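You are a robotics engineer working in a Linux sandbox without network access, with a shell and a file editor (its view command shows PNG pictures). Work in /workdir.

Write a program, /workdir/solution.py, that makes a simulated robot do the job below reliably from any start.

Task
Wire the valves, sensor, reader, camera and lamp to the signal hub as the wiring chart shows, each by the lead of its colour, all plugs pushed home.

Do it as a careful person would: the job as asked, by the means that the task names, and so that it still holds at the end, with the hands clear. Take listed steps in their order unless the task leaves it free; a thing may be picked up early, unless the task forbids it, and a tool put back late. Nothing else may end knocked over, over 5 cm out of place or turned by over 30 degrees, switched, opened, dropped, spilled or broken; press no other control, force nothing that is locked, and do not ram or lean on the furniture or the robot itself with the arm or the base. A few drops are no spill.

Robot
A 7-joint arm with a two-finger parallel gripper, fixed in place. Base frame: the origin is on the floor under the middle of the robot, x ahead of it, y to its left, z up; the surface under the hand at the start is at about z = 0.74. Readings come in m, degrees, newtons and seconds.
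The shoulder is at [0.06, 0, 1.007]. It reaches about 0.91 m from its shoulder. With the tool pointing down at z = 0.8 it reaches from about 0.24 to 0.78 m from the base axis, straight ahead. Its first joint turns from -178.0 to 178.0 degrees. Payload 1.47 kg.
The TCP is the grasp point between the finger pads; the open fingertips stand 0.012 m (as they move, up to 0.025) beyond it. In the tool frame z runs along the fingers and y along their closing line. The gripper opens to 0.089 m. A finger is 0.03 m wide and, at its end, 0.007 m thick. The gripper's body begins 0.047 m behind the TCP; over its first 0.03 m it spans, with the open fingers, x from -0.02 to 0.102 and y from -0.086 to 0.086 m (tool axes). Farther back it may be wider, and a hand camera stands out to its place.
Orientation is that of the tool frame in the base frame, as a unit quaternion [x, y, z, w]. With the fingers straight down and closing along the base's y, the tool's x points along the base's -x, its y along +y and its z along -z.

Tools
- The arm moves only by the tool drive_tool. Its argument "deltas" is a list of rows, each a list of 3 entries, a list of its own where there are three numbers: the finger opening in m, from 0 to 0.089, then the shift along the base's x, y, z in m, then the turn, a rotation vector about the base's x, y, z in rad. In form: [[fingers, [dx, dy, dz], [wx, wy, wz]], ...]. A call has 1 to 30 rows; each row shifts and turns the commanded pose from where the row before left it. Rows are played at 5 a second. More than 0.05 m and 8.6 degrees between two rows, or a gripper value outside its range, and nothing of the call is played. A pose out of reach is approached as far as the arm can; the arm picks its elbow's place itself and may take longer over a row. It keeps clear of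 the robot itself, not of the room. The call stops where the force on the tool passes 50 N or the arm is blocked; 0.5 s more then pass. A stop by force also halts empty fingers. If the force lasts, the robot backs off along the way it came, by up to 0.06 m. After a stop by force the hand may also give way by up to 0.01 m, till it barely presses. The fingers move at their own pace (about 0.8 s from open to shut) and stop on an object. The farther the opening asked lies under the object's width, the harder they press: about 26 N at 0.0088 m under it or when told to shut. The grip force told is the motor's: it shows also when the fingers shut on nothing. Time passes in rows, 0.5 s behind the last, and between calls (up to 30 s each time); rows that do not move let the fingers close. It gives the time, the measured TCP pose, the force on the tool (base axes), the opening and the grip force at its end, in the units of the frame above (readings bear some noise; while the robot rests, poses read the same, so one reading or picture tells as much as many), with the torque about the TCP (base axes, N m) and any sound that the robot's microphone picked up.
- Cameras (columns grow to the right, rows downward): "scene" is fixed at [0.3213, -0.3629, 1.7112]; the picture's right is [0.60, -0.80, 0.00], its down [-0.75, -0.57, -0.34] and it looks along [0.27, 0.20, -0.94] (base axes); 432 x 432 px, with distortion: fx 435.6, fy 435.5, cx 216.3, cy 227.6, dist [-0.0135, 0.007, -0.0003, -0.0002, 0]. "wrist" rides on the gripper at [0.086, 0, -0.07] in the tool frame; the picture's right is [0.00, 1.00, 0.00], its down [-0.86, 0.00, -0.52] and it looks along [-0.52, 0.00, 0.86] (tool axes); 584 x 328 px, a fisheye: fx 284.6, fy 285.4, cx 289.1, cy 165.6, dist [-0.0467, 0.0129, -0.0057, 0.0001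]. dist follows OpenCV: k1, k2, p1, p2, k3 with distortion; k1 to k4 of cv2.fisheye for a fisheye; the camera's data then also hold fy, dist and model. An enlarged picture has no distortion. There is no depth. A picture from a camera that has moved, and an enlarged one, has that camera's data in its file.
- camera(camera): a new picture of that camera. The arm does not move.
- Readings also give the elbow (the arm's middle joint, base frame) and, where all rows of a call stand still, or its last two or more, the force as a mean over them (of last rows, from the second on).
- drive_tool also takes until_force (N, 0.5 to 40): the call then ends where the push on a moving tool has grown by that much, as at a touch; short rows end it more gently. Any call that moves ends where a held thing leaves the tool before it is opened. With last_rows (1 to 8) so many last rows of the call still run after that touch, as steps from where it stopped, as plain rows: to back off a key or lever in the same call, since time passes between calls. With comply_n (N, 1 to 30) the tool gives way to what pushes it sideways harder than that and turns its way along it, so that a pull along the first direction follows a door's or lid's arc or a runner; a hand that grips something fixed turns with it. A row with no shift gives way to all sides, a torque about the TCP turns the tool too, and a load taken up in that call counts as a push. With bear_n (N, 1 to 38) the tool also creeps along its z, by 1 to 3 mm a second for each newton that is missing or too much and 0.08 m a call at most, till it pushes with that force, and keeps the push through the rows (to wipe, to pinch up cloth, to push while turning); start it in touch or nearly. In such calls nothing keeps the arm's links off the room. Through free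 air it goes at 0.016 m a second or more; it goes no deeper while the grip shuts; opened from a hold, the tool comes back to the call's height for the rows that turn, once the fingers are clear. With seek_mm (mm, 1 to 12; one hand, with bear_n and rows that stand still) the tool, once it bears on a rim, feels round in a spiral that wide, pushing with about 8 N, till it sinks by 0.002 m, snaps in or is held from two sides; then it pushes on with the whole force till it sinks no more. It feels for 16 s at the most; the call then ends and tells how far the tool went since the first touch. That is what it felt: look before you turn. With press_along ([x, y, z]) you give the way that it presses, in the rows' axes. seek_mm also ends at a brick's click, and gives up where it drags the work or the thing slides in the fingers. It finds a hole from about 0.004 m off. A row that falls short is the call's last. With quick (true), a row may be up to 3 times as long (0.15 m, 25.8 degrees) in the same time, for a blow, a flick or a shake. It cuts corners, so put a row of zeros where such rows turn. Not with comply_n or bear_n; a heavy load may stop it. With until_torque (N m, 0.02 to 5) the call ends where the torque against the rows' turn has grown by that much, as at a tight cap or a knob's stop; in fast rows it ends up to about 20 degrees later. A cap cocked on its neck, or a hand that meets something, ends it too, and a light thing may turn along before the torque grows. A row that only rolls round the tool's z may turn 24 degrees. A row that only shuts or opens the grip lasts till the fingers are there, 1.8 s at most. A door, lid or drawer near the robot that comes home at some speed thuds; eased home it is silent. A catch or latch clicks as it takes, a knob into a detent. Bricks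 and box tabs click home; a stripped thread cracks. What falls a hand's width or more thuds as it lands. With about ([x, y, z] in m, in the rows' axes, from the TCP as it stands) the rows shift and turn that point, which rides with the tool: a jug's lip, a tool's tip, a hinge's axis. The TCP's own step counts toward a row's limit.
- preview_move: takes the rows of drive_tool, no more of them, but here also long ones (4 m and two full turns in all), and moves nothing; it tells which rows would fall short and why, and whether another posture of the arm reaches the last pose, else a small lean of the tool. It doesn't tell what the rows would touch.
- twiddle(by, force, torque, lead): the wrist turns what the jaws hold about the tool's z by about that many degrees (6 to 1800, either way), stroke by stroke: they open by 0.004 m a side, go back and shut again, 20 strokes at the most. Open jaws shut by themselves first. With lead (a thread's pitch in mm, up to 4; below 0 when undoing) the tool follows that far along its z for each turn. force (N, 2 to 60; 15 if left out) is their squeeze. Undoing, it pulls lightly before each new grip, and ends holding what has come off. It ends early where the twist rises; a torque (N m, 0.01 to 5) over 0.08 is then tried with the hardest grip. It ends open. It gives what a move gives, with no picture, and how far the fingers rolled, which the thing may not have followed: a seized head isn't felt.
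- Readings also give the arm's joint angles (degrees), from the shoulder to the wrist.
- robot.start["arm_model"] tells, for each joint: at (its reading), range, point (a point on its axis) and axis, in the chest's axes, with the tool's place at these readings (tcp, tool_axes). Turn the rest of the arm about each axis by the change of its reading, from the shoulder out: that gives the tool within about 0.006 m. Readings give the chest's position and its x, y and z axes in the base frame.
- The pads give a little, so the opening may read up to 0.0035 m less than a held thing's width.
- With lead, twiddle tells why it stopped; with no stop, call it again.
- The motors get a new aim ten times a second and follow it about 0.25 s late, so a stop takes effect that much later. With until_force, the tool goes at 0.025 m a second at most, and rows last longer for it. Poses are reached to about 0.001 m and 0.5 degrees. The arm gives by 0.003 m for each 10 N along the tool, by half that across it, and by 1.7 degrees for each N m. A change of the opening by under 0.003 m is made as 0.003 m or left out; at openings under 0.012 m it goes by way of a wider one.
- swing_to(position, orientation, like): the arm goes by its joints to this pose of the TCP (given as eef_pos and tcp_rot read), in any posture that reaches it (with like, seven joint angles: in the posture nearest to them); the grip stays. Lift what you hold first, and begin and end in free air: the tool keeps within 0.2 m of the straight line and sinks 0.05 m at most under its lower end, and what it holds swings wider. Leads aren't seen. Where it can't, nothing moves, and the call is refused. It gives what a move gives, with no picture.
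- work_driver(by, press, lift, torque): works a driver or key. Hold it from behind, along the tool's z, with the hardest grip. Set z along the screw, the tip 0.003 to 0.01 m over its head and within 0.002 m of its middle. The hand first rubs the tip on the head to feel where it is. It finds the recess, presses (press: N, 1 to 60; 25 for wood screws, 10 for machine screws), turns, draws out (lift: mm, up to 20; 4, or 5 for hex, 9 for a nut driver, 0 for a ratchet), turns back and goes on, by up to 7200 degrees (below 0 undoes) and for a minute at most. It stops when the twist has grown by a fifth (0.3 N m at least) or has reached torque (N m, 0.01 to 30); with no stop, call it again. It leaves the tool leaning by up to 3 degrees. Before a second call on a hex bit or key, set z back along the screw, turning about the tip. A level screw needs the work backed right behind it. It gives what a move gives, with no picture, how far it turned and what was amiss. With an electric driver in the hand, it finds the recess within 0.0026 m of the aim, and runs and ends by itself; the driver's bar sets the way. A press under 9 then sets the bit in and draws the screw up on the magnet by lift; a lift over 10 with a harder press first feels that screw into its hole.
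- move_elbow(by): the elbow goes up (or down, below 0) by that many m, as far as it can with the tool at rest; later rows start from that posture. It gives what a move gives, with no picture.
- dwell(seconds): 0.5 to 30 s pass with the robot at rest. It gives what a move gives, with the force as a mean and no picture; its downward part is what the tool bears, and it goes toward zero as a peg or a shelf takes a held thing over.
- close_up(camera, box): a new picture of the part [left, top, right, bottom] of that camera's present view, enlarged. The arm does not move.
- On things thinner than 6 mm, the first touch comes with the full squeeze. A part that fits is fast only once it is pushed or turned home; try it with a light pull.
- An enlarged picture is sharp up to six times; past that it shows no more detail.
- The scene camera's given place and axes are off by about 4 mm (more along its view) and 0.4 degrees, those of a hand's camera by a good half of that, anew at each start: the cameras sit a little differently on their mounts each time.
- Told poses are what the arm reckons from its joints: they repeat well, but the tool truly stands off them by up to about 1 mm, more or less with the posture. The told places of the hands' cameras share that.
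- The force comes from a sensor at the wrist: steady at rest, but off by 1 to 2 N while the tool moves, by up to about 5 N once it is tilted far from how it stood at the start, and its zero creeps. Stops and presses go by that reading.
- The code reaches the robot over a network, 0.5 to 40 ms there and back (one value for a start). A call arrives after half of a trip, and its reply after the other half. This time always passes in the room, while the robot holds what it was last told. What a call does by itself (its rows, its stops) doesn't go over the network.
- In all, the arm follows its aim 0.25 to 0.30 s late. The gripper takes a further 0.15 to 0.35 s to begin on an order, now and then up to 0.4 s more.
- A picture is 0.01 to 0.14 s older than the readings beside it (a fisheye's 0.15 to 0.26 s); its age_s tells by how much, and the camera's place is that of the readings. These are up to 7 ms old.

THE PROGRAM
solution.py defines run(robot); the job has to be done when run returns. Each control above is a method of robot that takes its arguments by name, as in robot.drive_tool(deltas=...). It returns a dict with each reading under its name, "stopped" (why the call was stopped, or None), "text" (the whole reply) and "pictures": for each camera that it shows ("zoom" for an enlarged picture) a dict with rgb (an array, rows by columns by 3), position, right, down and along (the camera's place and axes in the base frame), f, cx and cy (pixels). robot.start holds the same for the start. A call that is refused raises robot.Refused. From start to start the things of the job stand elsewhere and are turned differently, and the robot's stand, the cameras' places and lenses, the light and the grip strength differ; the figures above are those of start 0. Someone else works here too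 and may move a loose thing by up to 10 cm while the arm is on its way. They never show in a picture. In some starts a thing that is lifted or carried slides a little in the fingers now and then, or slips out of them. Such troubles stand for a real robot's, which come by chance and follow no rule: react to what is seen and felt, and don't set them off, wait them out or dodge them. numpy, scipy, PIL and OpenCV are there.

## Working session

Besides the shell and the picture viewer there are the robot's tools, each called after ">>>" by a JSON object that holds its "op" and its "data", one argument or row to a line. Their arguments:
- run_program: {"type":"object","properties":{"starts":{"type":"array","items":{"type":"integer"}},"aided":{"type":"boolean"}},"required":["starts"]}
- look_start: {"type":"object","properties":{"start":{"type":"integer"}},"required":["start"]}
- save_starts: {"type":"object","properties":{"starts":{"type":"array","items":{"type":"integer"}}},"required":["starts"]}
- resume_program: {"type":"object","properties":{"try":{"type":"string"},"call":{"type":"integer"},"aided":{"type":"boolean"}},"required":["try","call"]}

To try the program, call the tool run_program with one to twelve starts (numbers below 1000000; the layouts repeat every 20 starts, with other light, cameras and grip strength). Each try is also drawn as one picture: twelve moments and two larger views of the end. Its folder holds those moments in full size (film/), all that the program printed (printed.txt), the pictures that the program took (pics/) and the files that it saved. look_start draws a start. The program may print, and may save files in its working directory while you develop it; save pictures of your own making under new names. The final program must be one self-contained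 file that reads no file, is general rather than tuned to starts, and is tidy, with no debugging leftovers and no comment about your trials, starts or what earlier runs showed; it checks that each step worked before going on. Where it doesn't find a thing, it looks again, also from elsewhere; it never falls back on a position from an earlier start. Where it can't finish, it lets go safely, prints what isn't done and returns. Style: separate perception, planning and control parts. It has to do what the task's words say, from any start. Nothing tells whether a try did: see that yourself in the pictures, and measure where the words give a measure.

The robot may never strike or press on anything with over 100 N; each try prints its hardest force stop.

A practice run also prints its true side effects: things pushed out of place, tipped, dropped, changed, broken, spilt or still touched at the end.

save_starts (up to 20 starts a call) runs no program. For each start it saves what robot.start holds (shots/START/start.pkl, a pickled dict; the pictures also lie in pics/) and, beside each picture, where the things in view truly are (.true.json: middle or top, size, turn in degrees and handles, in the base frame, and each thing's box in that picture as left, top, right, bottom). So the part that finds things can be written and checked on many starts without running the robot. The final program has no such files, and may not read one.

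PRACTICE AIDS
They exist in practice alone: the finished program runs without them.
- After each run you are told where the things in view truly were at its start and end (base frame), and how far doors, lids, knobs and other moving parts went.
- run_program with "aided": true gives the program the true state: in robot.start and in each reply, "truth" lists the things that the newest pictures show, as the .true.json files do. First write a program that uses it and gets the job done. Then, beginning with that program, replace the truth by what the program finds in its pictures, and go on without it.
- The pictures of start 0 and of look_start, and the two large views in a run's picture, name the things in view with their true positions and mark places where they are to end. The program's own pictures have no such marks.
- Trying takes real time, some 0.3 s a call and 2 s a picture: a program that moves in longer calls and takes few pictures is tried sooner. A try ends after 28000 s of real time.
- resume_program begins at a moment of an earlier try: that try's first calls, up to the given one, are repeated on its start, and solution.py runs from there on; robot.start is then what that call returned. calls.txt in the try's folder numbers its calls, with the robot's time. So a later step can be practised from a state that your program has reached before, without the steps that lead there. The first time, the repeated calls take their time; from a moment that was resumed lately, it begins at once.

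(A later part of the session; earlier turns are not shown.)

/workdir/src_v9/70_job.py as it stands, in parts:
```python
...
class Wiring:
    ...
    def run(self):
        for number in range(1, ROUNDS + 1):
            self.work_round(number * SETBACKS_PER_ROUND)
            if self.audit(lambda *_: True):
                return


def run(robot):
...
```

>>> {"op": "run_program", "data": {
  "starts": [200,201,202,203,204,205,206,207,208,209,210,211]
}}

```text
start 200: the program ran to its end; ended at 918 s after 466 calls; force stops 0; side effects: none; picture: runs/029_start200/film.png
truly, at the start (base frame, m): red lead middle [0.487, 0.058, 0.743]; red plug middle [0.596, 0.047, 0.747], turned -107.0 degrees; red plug middle [0.602, 0.024, 0.747], turned -101.0 degrees; blue lead middle [0.543, 0.125, 0.743]; blue plug middle [0.653, 0.168, 0.747], turned -82.0 degrees; blue plug middle [0.66, 0.116, 0.747], turned -82.0 degrees; yellow lead middle [0.527, -0.035, 0.743]; yellow plug middle [0.646, -0.015, 0.747], turned -93.0 degrees; yellow plug middle [0.643, -0.067, 0.747], turned -93.0 degrees; black lead middle [0.498, -0.149, 0.743]; black plug middle [0.61, -0.108, 0.747], turned -82.0 degrees; black plug middle [0.616, -0.159, 0.747], turned -82.0 degrees; green lead middle [0.54, -0.42, 0.743]; green plug middle [0.645, -0.365, 0.747], turned -75.0 degrees; green plug middle [0.658, -0.415, 0.747], turned -75.0 degrees; purple lead middle [0.472, -0.25, 0.743]
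truly, at the end (base frame, m): red lead middle [0.596, 0.083, 0.763]; red plug middle [0.693, 0.202, 0.78], turned -90.0 degrees; red plug middle [0.693, -0.035, 0.78], turned -90.0 degrees; blue lead middle [0.584, 0.081, 0.762]; blue plug middle [0.693, 0.158, 0.78], turned -90.0 degrees; blue plug middle [0.693, 0.005, 0.781], turned -90.0 degrees; yellow lead middle [0.585, 0.004, 0.76]; yellow plug middle [0.695, 0.083, 0.78], turned -90.0 degrees; yellow plug middle [0.695, -0.075, 0.78], turned -90.0 degrees; black lead middle [0.584, -0.189, 0.761]; black plug middle [0.693, -0.115, 0.78], turned -89.0 degrees; black plug middle [0.693, -0.265, 0.78], turned -91.0 degrees; green lead middle [0.597, -0.273, 0.764]; green plug middle [0.693, -0.155, 0.78], turned -89.0 degrees; green plug middle [0.693, -0.4, 0.781], turned -92.0 degrees; purple lead middle [0.584, -0.275, 0.761]
All plugs are home.

start 201: the program ran to its end; ended at 991 s after 505 calls; force stops 0; side effects: none; picture: runs/029_start201/film.png
truly, at the start (base frame, m): red lead middle [0.475, 0.049, 0.743]; red plug middle [0.583, 0.096, 0.747], turned -79.0 degrees; red plug middle [0.593, 0.045, 0.747], turned -79.0 degrees; blue lead middle [0.543, 0.14, 0.743]; blue plug middle [0.646, 0.197, 0.747], turned -74.0 degrees; blue plug middle [0.661, 0.147, 0.747], turned -74.0 degrees; yellow lead middle [0.535, -0.016, 0.743]; yellow plug middle [0.655, 0.002, 0.747], turned -94.0 degrees; yellow plug middle [0.651, -0.05, 0.747], turned -94.0 degrees; black lead middle [0.522, -0.128, 0.743]; black plug middle [0.64, -0.12, 0.747], turned -99.0 degrees; black plug middle [0.632, -0.171, 0.747], turned -99.0 degrees; green lead middle [0.465, -0.379, 0.743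]; green plug middle [0.568, -0.321, 0.747], turned -73.0 degrees; green plug middle [0.583, -0.371, 0.747], turned -73.0 degrees; purple lead middle [0.534, -0.225, 0.743]
truly, at the end (base frame, m): red lead middle [0.596, 0.082, 0.763]; red plug middle [0.693, 0.202, 0.78], turned -90.0 degrees; red plug middle [0.693, -0.035, 0.78], turned -90.0 degrees; blue lead middle [0.584, 0.08, 0.762]; blue plug middle [0.693, 0.158, 0.781], turned -90.0 degrees; blue plug middle [0.693, 0.005, 0.781], turned -90.0 degrees; yellow lead middle [0.585, 0.004, 0.76]; yellow plug middle [0.695, 0.083, 0.78], turned -90.0 degrees; yellow plug middle [0.695, -0.075, 0.78], turned -90.0 degrees; black lead middle [0.583, -0.19, 0.762]; black plug middle [0.693, -0.115, 0.781], turned -89.0 degrees; black plug middle [0.693, -0.265, 0.78], turned -91.0 degrees; green lead middle [0.597, -0.277, 0.767]; green plug middle [0.693, -0.155, 0.781], turned -90.0 degrees; green plug middle [0.693, -0.401, 0.78], turned -90.0 degrees; purple lead middle [0.583, -0.262, 0.76]
All plugs are home.

start 202: the program ran to its end; ended at 1103 s after 534 calls; force stops 0; side effects: none; picture: runs/029_start202/film.png
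truly, at the start (base frame, m): red lead middle [0.446, 0.216, 0.743]; red plug middle [0.564, 0.225, 0.747], turned -99.0 degrees; red plug middle [0.556, 0.173, 0.747], turned -99.0 degrees; blue lead middle [0.547, 0.266, 0.743]; blue plug middle [0.644, 0.311, 0.747], turned -61.0 degrees; blue plug middle [0.67, 0.266, 0.747], turned -61.0 degrees; yellow lead middle [0.537, 0.123, 0.743]; yellow plug middle [0.652, 0.161, 0.747], turned -84.0 degrees; yellow plug middle [0.657, 0.109, 0.747], turned -84.0 degrees; black lead middle [0.482, 0.027, 0.743]; black plug middle [0.6, 0.043, 0.747], turned -95.0 degrees; black plug middle [0.595, -0.009, 0.747], turned -95.0 degrees; green lead middle [0.532, -0.226, 0.743]; green plug middle [0.647, -0.197, 0.747], turned -88.0 degrees; green plug middle [0.649, -0.249, 0.747], turned -88.0 degrees; purple lead middle [0.495, -0.099, 0.743]
truly, at the end (base frame, m): red lead middle [0.597, 0.233, 0.762]; red plug middle [0.693, 0.352, 0.78], turned -90.0 degrees; red plug middle [0.693, 0.115, 0.78], turned -90.0 degrees; blue lead middle [0.586, 0.246, 0.761]; blue plug middle [0.693, 0.308, 0.78], turned -90.0 degrees; blue plug middle [0.693, 0.155, 0.78], turned -90.0 degrees; yellow lead middle [0.585, 0.155, 0.76]; yellow plug middle [0.695, 0.233, 0.78], turned -90.0 degrees; yellow plug middle [0.695, 0.075, 0.78], turned -90.0 degrees; black lead middle [0.583, -0.042, 0.761]; black plug middle [0.693, 0.035, 0.78], turned -89.0 degrees; black plug middle [0.693, -0.114, 0.78], turned -91.0 degrees; green lead middle [0.598, -0.122, 0.764]; green plug middle [0.693, -0.005, 0.78], turned -90.0 degrees; green plug middle [0.693, -0.25, 0.78], turned -91.0 degrees; purple lead middle [0.584, -0.124,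 0.762]
All plugs are home.

start 203: the program ran to its end; ended at 1044 s after 493 calls; force stops 0; side effects: none; picture: runs/029_start203/film.png
truly, at the start (base frame, m): red lead middle [0.444, 0.106, 0.743]; red plug middle [0.562, 0.119, 0.747], turned -97.0 degrees; red plug middle [0.556, 0.067, 0.747], turned -97.0 degrees; blue lead middle [0.542, 0.192, 0.743]; blue plug middle [0.656, 0.225, 0.747], turned -87.0 degrees; blue plug middle [0.659, 0.173, 0.747], turned -87.0 degrees; yellow lead middle [0.541, -0.007, 0.743]; yellow plug middle [0.652, 0.042, 0.747], turned -78.0 degrees; yellow plug middle [0.662, -0.009, 0.747], turned -78.0 degrees; black lead middle [0.517, -0.137, 0.744]; black plug middle [0.604, -0.053, 0.747], turned -59.0 degrees; black plug middle [0.631, -0.107, 0.748], turned -60.0 degrees; green lead middle [0.531, -0.297, 0.743]; green plug middle [0.649, -0.308, 0.747], turned -108.0 degrees; green plug middle [0.633, -0.357, 0.747], turned -108.0 degrees; purple lead middle [0.535, -0.149, 0.745]
truly, at the end (base frame, m): red lead middle [0.596, 0.133, 0.763]; red plug middle [0.693, 0.252, 0.78], turned -90.0 degrees; red plug middle [0.693, 0.016, 0.78], turned -91.0 degrees; blue lead middle [0.584, 0.131, 0.762]; blue plug middle [0.693, 0.208, 0.78], turned -90.0 degrees; blue plug middle [0.693, 0.055, 0.781], turned -90.0 degrees; yellow lead middle [0.585, 0.055, 0.76]; yellow plug middle [0.695, 0.133, 0.78], turned -90.0 degrees; yellow plug middle [0.695, -0.025, 0.78], turned -90.0 degrees; black lead middle [0.587, -0.157, 0.761]; black plug middle [0.693, -0.065, 0.781], turned -90.0 degrees; black plug middle [0.693, -0.215, 0.78], turned -90.0 degrees; green lead middle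 [0.597, -0.227, 0.767]; green plug middle [0.693, -0.105, 0.781], turned -90.0 degrees; green plug middle [0.693, -0.351, 0.78], turned -90.0 degrees; purple lead middle [0.587, -0.19, 0.762]
All plugs are home.

start 204: the program ran to its end; ended at 926 s after 481 calls; force stops 0; side effects: none; picture: runs/029_start204/film.png
truly, at the start (base frame, m): red lead middle [0.527, -0.026, 0.744]; red plug middle [0.634, 0.025, 0.747], turned -74.0 degrees; red plug middle [0.643, -0.018, 0.747], turned -76.0 degrees; blue lead middle [0.475, 0.089, 0.743]; blue plug middle [0.584, 0.136, 0.747], turned -79.0 degrees; blue plug middle [0.594, 0.085, 0.747], turned -79.0 degrees; yellow lead middle [0.521, -0.087, 0.744]; yellow plug middle [0.637, -0.069, 0.747], turned -93.0 degrees; yellow plug middle [0.64, -0.117, 0.747], turned -92.0 degrees; black lead middle [0.513, -0.22, 0.743]; black plug middle [0.615, -0.159, 0.747], turned -72.0 degrees; black plug middle [0.631, -0.208, 0.747], turned -72.0 degrees; green lead middle [0.513, -0.414, 0.743]; green plug middle [0.624, -0.372, 0.747], turned -82.0 degrees; green plug middle [0.631, -0.424, 0.747], turned -82.0 degrees; purple lead middle [0.505, -0.322, 0.743]
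truly, at the end (base frame, m): red lead middle [0.597, 0.034, 0.761]; red plug middle [0.693, 0.152, 0.781], turned -90.0 degrees; red plug middle [0.693, -0.085, 0.78], turned -90.0 degrees; blue lead middle [0.584, 0.031, 0.762]; blue plug middle [0.693, 0.108, 0.78], turned -90.0 degrees; blue plug middle [0.693, -0.045, 0.78], turned -90.0 degrees; yellow lead middle [0.584, -0.045, 0.76]; yellow plug middle [0.695, 0.033, 0.78], turned -90.0 degrees; yellow plug middle [0.695, -0.125, 0.78], turned -90.0 degrees; black lead middle [0.583, -0.24, 0.761]; black plug middle [0.693, -0.165, 0.78], turned -90.0 degrees; black plug middle [0.693, -0.314, 0.78], turned -91.0 degrees; green lead middle [0.597, -0.326, 0.767]; green plug middle [0.693, -0.205, 0.78], turned -90.0 degrees; green plug middle [0.693, -0.451, 0.78], turned -90.0 degrees; purple lead middle [0.583, -0.312, 0.76]
All plugs are home.

start 205: the program ran to its end; ended at 1152 s after 559 calls; force stops 0; side effects: none; picture: runs/029_start205/film.png
truly, at the start (base frame, m): red lead middle [0.518, 0.136, 0.743]; red plug middle [0.636, 0.124, 0.747], turned -109.0 degrees; red plug middle [0.619, 0.075, 0.747], turned -109.0 degrees; blue lead middle [0.543, 0.222, 0.743]; blue plug middle [0.654, 0.264, 0.747], turned -82.0 degrees; blue plug middle [0.661, 0.212, 0.747], turned -82.0 degrees; yellow lead middle [0.533, 0.011, 0.743]; yellow plug middle [0.653, 0.029, 0.747], turned -94.0 degrees; yellow plug middle [0.649, -0.023, 0.747], turned -94.0 degrees; black lead middle [0.54, -0.111, 0.743]; black plug middle [0.648, -0.077, 0.747], turned -77.0 degrees; black plug middle [0.66, -0.127, 0.747], turned -77.0 degrees; green lead middle [0.479, -0.359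, 0.743]; green plug middle [0.58, -0.297, 0.747], turned -71.0 degrees; green plug middle [0.597, -0.346, 0.747], turned -71.0 degrees; purple lead middle [0.461, -0.168, 0.743]
truly, at the end (base frame, m): red lead middle [0.596, 0.133, 0.763]; red plug middle [0.693, 0.252, 0.78], turned -90.0 degrees; red plug middle [0.693, 0.015, 0.78], turned -90.0 degrees; blue lead middle [0.584, 0.131, 0.762]; blue plug middle [0.693, 0.208, 0.78], turned -90.0 degrees; blue plug middle [0.693, 0.055, 0.78], turned -90.0 degrees; yellow lead middle [0.585, 0.054, 0.76]; yellow plug middle [0.695, 0.133, 0.78], turned -90.0 degrees; yellow plug middle [0.695, -0.025, 0.78], turned -90.0 degrees; black lead middle [0.584, -0.132, 0.762]; black plug middle [0.693, -0.065, 0.781], turned -89.0 degrees; black plug middle [0.693, -0.215, 0.78], turned -91.0 degrees; green lead middle [0.597, -0.226, 0.767]; green plug middle [0.693, -0.105, 0.78], turned -90.0 degrees; green plug middle [0.693, -0.351, 0.78], turned -90.0 degrees; purple lead middle [0.583, -0.213, 0.759]
All plugs are home.

start 206: the program ran to its end; ended at 1067 s after 520 calls; force stops 0; side effects: none; picture: runs/029_start206/film.png
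truly, at the start (base frame, m): red lead middle [0.495, 0.143, 0.743]; red plug middle [0.607, 0.128, 0.747], turned -119.0 degrees; red plug middle [0.595, 0.07, 0.747], turned -112.0 degrees; blue lead middle [0.463, 0.205, 0.744]; blue plug middle [0.574, 0.242, 0.747], turned -89.0 degrees; blue plug middle [0.584, 0.181, 0.748], turned -86.0 degrees; yellow lead middle [0.5, -0.004, 0.743]; yellow plug middle [0.615, 0.032, 0.747], turned -85.0 degrees; yellow plug middle [0.619, -0.02, 0.747], turned -85.0 degrees; black lead middle [0.534, -0.12, 0.743]; black plug middle [0.647, -0.085, 0.747], turned -86.0 degrees; black plug middle [0.651, -0.137, 0.747], turned -86.0 degrees; green lead middle [0.516, -0.349, 0.743]; green plug middle [0.629, -0.313, 0.747], turned -85.0 degrees; green plug middle [0.633, -0.364, 0.747], turned -85.0 degrees; purple lead middle [0.533, -0.218, 0.743]
truly, at the end (base frame, m): red lead middle [0.596, 0.133, 0.763]; red plug middle [0.693, 0.252, 0.78], turned -90.0 degrees; red plug middle [0.693, 0.015, 0.78], turned -90.0 degrees; blue lead middle [0.584, 0.131, 0.762]; blue plug middle [0.693, 0.208, 0.78], turned -90.0 degrees; blue plug middle [0.693, 0.055, 0.781], turned -90.0 degrees; yellow lead middle [0.585, 0.055, 0.76]; yellow plug middle [0.695, 0.133, 0.78], turned -90.0 degrees; yellow plug middle [0.695, -0.025, 0.78], turned -90.0 degrees; black lead middle [0.583, -0.142, 0.762]; black plug middle [0.693, -0.065, 0.78], turned -89.0 degrees; black plug middle [0.693, -0.215, 0.78], turned -91.0 degrees; green lead middle [0.598, -0.222, 0.765]; green plug middle [0.693, -0.105, 0.78], turned -90.0 degrees; green plug middle [0.693, -0.35, 0.78], turned -91.0 degrees; purple lead middle [0.584, -0.224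, 0.762]
All plugs are home.

start 207: the program ran to its end; ended at 1067 s after 537 calls; force stops 0; side effects: none; picture: runs/029_start207/film.png
truly, at the start (base frame, m): red lead middle [0.48, 0.033, 0.744]; red plug middle [0.598, 0.018, 0.747], turned -107.0 degrees; red plug middle [0.579, -0.029, 0.747], turned -110.0 degrees; blue lead middle [0.5, 0.084, 0.744]; blue plug middle [0.596, 0.139, 0.747], turned -77.0 degrees; blue plug middle [0.626, 0.093, 0.747], turned -78.0 degrees; yellow lead middle [0.543, -0.13, 0.743]; yellow plug middle [0.656, -0.087, 0.747], turned -82.0 degrees; yellow plug middle [0.664, -0.139, 0.747], turned -82.0 degrees; black lead middle [0.525, -0.208, 0.743]; black plug middle [0.639, -0.177, 0.747], turned -87.0 degrees; black plug middle [0.641, -0.229, 0.747], turned -87.0 degrees; green lead middle [0.543, -0.367, 0.744]; green plug middle [0.657, -0.394, 0.747], turned -112.0 degrees; green plug middle [0.638, -0.44, 0.747], turned -117.0 degrees; purple lead middle [0.538, -0.305, 0.744]
truly, at the end (base frame, m): red lead middle [0.615, 0.015, 0.765]; red plug middle [0.693, 0.152, 0.78], turned -90.0 degrees; red plug middle [0.693, -0.085, 0.78], turned -90.0 degrees; blue lead middle [0.599, 0.034, 0.769]; blue plug middle [0.693, 0.108, 0.78], turned -90.0 degrees; blue plug middle [0.693, -0.045, 0.78], turned -90.0 degrees; yellow lead middle [0.585, -0.046, 0.758]; yellow plug middle [0.695, 0.033, 0.78], turned -90.0 degrees; yellow plug middle [0.695, -0.125, 0.78], turned -90.0 degrees; black lead middle [0.584, -0.24, 0.76]; black plug middle [0.693, -0.165, 0.78], turned -90.0 degrees; black plug middle [0.693, -0.315, 0.78], turned -91.0 degrees; green lead middle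 [0.597, -0.326, 0.764]; green plug middle [0.693, -0.205, 0.78], turned -90.0 degrees; green plug middle [0.693, -0.451, 0.781], turned -91.0 degrees; purple lead middle [0.583, -0.313, 0.761]
All plugs are home.

start 208: the program ran to its end; ended at 1213 s after 596 calls; force stops 0; side effects: none; picture: runs/029_start208/film.png
truly, at the start (base frame, m): red lead middle [0.48, 0.129, 0.744]; red plug middle [0.595, 0.102, 0.748], turned -114.0 degrees; red plug middle [0.583, 0.083, 0.747], turned -101.0 degrees; blue lead middle [0.502, 0.167, 0.744]; blue plug middle [0.599, 0.234, 0.747], turned -72.0 degrees; blue plug middle [0.62, 0.186, 0.747], turned -69.0 degrees; yellow lead middle [0.493, -0.015, 0.743]; yellow plug middle [0.601, 0.039, 0.747], turned -76.0 degrees; yellow plug middle [0.613, -0.011, 0.747], turned -76.0 degrees; black lead middle [0.52, -0.102, 0.743]; black plug middle [0.635, -0.073, 0.747], turned -89.0 degrees; black plug middle [0.636, -0.125, 0.747], turned -89.0 degrees; green lead middle [0.53, -0.298, 0.743]; green plug middle [0.645, -0.277, 0.747], turned -88.0 degrees; green plug middle [0.646, -0.328, 0.747], turned -94.0 degrees; purple lead middle [0.536, -0.201, 0.743]
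truly, at the end (base frame, m): red lead middle [0.614, 0.116, 0.765]; red plug middle [0.693, 0.252, 0.78], turned -89.0 degrees; red plug middle [0.693, 0.015, 0.78], turned -91.0 degrees; blue lead middle [0.599, 0.136, 0.77]; blue plug middle [0.693, 0.208, 0.78], turned -90.0 degrees; blue plug middle [0.693, 0.056, 0.78], turned -92.0 degrees; yellow lead middle [0.585, 0.055, 0.758]; yellow plug middle [0.695, 0.133, 0.78], turned -90.0 degrees; yellow plug middle [0.695, -0.025, 0.78], turned -90.0 degrees; black lead middle [0.583, -0.142, 0.761]; black plug middle [0.693, -0.065, 0.78], turned -89.0 degrees; black plug middle [0.693, -0.215, 0.78], turned -90.0 degrees; green lead middle [0.598, -0.222, 0.764]; green plug middle [0.693, -0.105, 0.78], turned -89.0 degrees; green plug middle [0.693, -0.35, 0.78], turned -91.0 degrees; purple lead middle [0.584, -0.223, 0.761]
Setback: the green plug does not sit well in the fingers.
Setback: the blue plug does not sit well in the fingers.
All plugs are home.

start 209: the program ran to its end; ended at 1056 s after 527 calls; force stops 0; side effects: none; picture: runs/029_start209/film.png
truly, at the start (base frame, m): red lead middle [0.481, 0.08, 0.744]; red plug middle [0.598, 0.053, 0.747], turned -111.0 degrees; red plug middle [0.58, 0.024, 0.747], turned -109.0 degrees; blue lead middle [0.484, 0.121, 0.744]; blue plug middle [0.578, 0.181, 0.747], turned -77.0 degrees; blue plug middle [0.609, 0.129, 0.747], turned -76.0 degrees; yellow lead middle [0.484, -0.034, 0.743]; yellow plug middle [0.605, -0.023, 0.747], turned -97.0 degrees; yellow plug middle [0.598, -0.074, 0.747], turned -97.0 degrees; black lead middle [0.509, -0.172, 0.743]; black plug middle [0.615, -0.12, 0.747], turned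 -75.0 degrees; black plug middle [0.628, -0.17, 0.747], turned -77.0 degrees; green lead middle [0.522, -0.428, 0.743]; green plug middle [0.621, -0.363, 0.747], turned -69.0 degrees; green plug middle [0.64, -0.411, 0.747], turned -69.0 degrees; purple lead middle [0.485, -0.239, 0.744]
truly, at the end (base frame, m): red lead middle [0.614, 0.064, 0.764]; red plug middle [0.693, 0.202, 0.78], turned -89.0 degrees; red plug middle [0.693, -0.035, 0.78], turned -90.0 degrees; blue lead middle [0.598, 0.08, 0.767]; blue plug middle [0.693, 0.158, 0.78], turned -90.0 degrees; blue plug middle [0.693, 0.006, 0.78], turned -91.0 degrees; yellow lead middle [0.585, 0.005, 0.758]; yellow plug middle [0.695, 0.083, 0.78], turned -90.0 degrees; yellow plug middle [0.695, -0.075, 0.78], turned -90.0 degrees; black lead middle [0.583, -0.192, 0.761]; black plug middle [0.693, -0.115, 0.78], turned -89.0 degrees; black plug middle [0.693, -0.265, 0.78], turned -91.0 degrees; green lead middle [0.598, -0.272, 0.764]; green plug middle [0.693, -0.155, 0.78], turned -89.0 degrees; green plug middle [0.693, -0.4, 0.78], turned -91.0 degrees; purple lead middle [0.584, -0.275, 0.761]
All plugs are home.

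start 210: the program ran to its end; ended at 1003 s after 515 calls; force stops 0; side effects: none; picture: runs/029_start210/film.png
truly, at the start (base frame, m): red lead middle [0.52, 0.08, 0.743]; red plug middle [0.637, 0.095, 0.747], turned -95.0 degrees; red plug middle [0.632, 0.043, 0.747], turned -95.0 degrees; blue lead middle [0.497, 0.239, 0.743]; blue plug middle [0.614, 0.217, 0.747], turned -114.0 degrees; blue plug middle [0.593, 0.169, 0.747], turned -114.0 degrees; yellow lead middle [0.513, -0.027, 0.743]; yellow plug middle [0.631, 0.001, 0.747], turned -89.0 degrees; yellow plug middle [0.631, -0.051, 0.747], turned -89.0 degrees; black lead middle [0.485, -0.11, 0.743]; black plug middle [0.603, -0.103, 0.747], turned -100.0 degrees; black plug middle [0.595, -0.155, 0.747], turned -100.0 degrees; green lead middle [0.494, -0.347, 0.743]; green plug middle [0.613, -0.349, 0.747], turned -104.0 degrees; green plug middle [0.6, -0.4, 0.747], turned -104.0 degrees; purple lead middle [0.537, -0.212, 0.743]
truly, at the end (base frame, m): red lead middle [0.596, 0.084, 0.763]; red plug middle [0.693, 0.202, 0.78], turned -90.0 degrees; red plug middle [0.693, -0.034, 0.78], turned -91.0 degrees; blue lead middle [0.584, 0.08, 0.762]; blue plug middle [0.693, 0.158, 0.78], turned -90.0 degrees; blue plug middle [0.693, 0.005, 0.78], turned -90.0 degrees; yellow lead middle [0.585, 0.005, 0.76]; yellow plug middle [0.695, 0.083, 0.78], turned -90.0 degrees; yellow plug middle [0.695, -0.075, 0.78], turned -90.0 degrees; black lead middle [0.583, -0.189, 0.761]; black plug middle [0.693, -0.115, 0.78], turned -90.0 degrees; black plug middle [0.693, -0.265, 0.78], turned -91.0 degrees; green lead middle [0.597, -0.276, 0.767]; green plug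 middle [0.693, -0.155, 0.78], turned -90.0 degrees; green plug middle [0.693, -0.401, 0.78], turned -90.0 degrees; purple lead middle [0.583, -0.262, 0.76]
All plugs are home.

start 211: the program ran to its end; ended at 1183 s after 586 calls; force stops 0; side effects: none; picture: runs/029_start211/film.png
truly, at the start (base frame, m): red lead middle [0.544, 0.142, 0.745]; red plug middle [0.656, 0.174, 0.747], turned -85.0 degrees; red plug middle [0.661, 0.123, 0.747], turned -86.0 degrees; blue lead middle [0.493, 0.208, 0.744]; blue plug middle [0.575, 0.298, 0.747], turned -54.0 degrees; blue plug middle [0.596, 0.257, 0.747], turned -52.0 degrees; yellow lead middle [0.5, 0.052, 0.743]; yellow plug middle [0.616, 0.085, 0.747], turned -87.0 degrees; yellow plug middle [0.619, 0.033, 0.747], turned -87.0 degrees; black lead middle [0.485, -0.047, 0.743]; black plug middle [0.598, -0.011, 0.747], turned -85.0 degrees; black plug middle [0.602, -0.063, 0.747], turned -85.0 degrees; green lead middle [0.498, -0.264, 0.743]; green plug middle [0.613, -0.235, 0.747], turned -89.0 degrees; green plug middle [0.614, -0.287, 0.747], turned -89.0 degrees; purple lead middle [0.538, -0.177, 0.743]
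truly, at the end (base frame, m): red lead middle [0.596, 0.184, 0.762]; red plug middle [0.693, 0.302, 0.78], turned -89.0 degrees; red plug middle [0.693, 0.066, 0.78], turned -91.0 degrees; blue lead middle [0.603, 0.175, 0.769]; blue plug middle [0.693, 0.105, 0.78], turned -90.0 degrees; blue plug middle [0.693, 0.258, 0.781], turned -90.0 degrees; yellow lead middle [0.585, 0.102, 0.76]; yellow plug middle [0.695, 0.183, 0.78], turned -90.0 degrees; yellow plug middle [0.695, 0.025, 0.78], turned -90.0 degrees; black lead middle [0.583, -0.093, 0.761]; black plug middle [0.693, -0.015, 0.78], turned -89.0 degrees; black plug middle [0.693, -0.165, 0.78], turned -90.0 degrees; green lead middle [0.598, -0.172, 0.765]; green plug middle [0.693, -0.055, 0.78], turned -90.0 degrees; green plug middle [0.693, -0.3, 0.78], turned -91.0 degrees; purple lead middle [0.584, -0.175, 0.762]
All plugs are home.
```

```bash
cd /workdir/runs && ls 029_start208 && ls 029_start208/pics | tail -8 && ls 029_start208/pics | wc -l && tail -5 029_start208/calls.txt | cut -c1-300; ls 029_start208/film | tail -5; for d in 029_*; do echo $d $(grep -ciE "thud|crack|pop" $d/calls.txt); done
```

```text
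calls.txt
film
film.png
pics
printed.txt
solution.py
640_zoom.json
640_zoom.png
642_zoom.json
642_zoom.png
648_zoom.json
648_zoom.png
650_zoom.json
650_zoom.png
284
592 1208.6 s drive_tool
593 1208.6 s close_up
594 1210.2 s drive_tool
595 1210.2 s close_up
596 1213.4 s drive_tool
07_519s.png
08_720s.png
09_890s.png
10_1042s.png
11_1213s.png
029_start200 0
029_start201 0
029_start202 0
029_start203 0
029_start204 0
029_start205 0
029_start206 0
029_start207 0
029_start208 0
029_start209 0
029_start210 0
029_start211 0
```

```bash
cd /workdir/dev && cat > endcheck.py <<'E'
"""Montage of the last close-ups of the two purple plugs of each try of a run."""
import sys, glob, json, cv2, numpy as np
tiles = []
for d in sorted(glob.glob(f'../runs/{sys.argv[1]}_*')):
    files = sorted(glob.glob(d + '/pics/*_zoom.png'), key=lambda f: int(f.split('/')[-1].split('_')[0]))[-16:]
    best = []
    for f in files:
        im = cv2.imread(f); h, w = im.shape[:2]
        hsv = cv2.cvtColor(im[h//3:2*h//3, 2*w//5:3*w//5], cv2.COLOR_BGR2HSV)
        share = ((hsv[..., 0] > 124) & (hsv[..., 0] < 146) & (hsv[..., 1] > 70)).mean()
        if share > 0.25: best.append((f, im))
    for f, im in best[-2:]:
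        t = cv2.resize(im, (240, 240), interpolation=cv2.INTER_AREA)
        cv2.putText(t, d[-3:] + ' #' + f.split('/')[-1][:3], (4, 16), 0, 0.5, (0, 255, 255), 1); tiles.append(t)
while len(tiles) % 6: tiles.append(np.zeros_like(tiles[0]))
cv2.imwrite('a.png', np.vstack([np.hstack(tiles[i:i + 6]) for i in range(0, len(tiles), 6)]))
print(len(tiles))
E
python endcheck.py 029
```

```text
24
```

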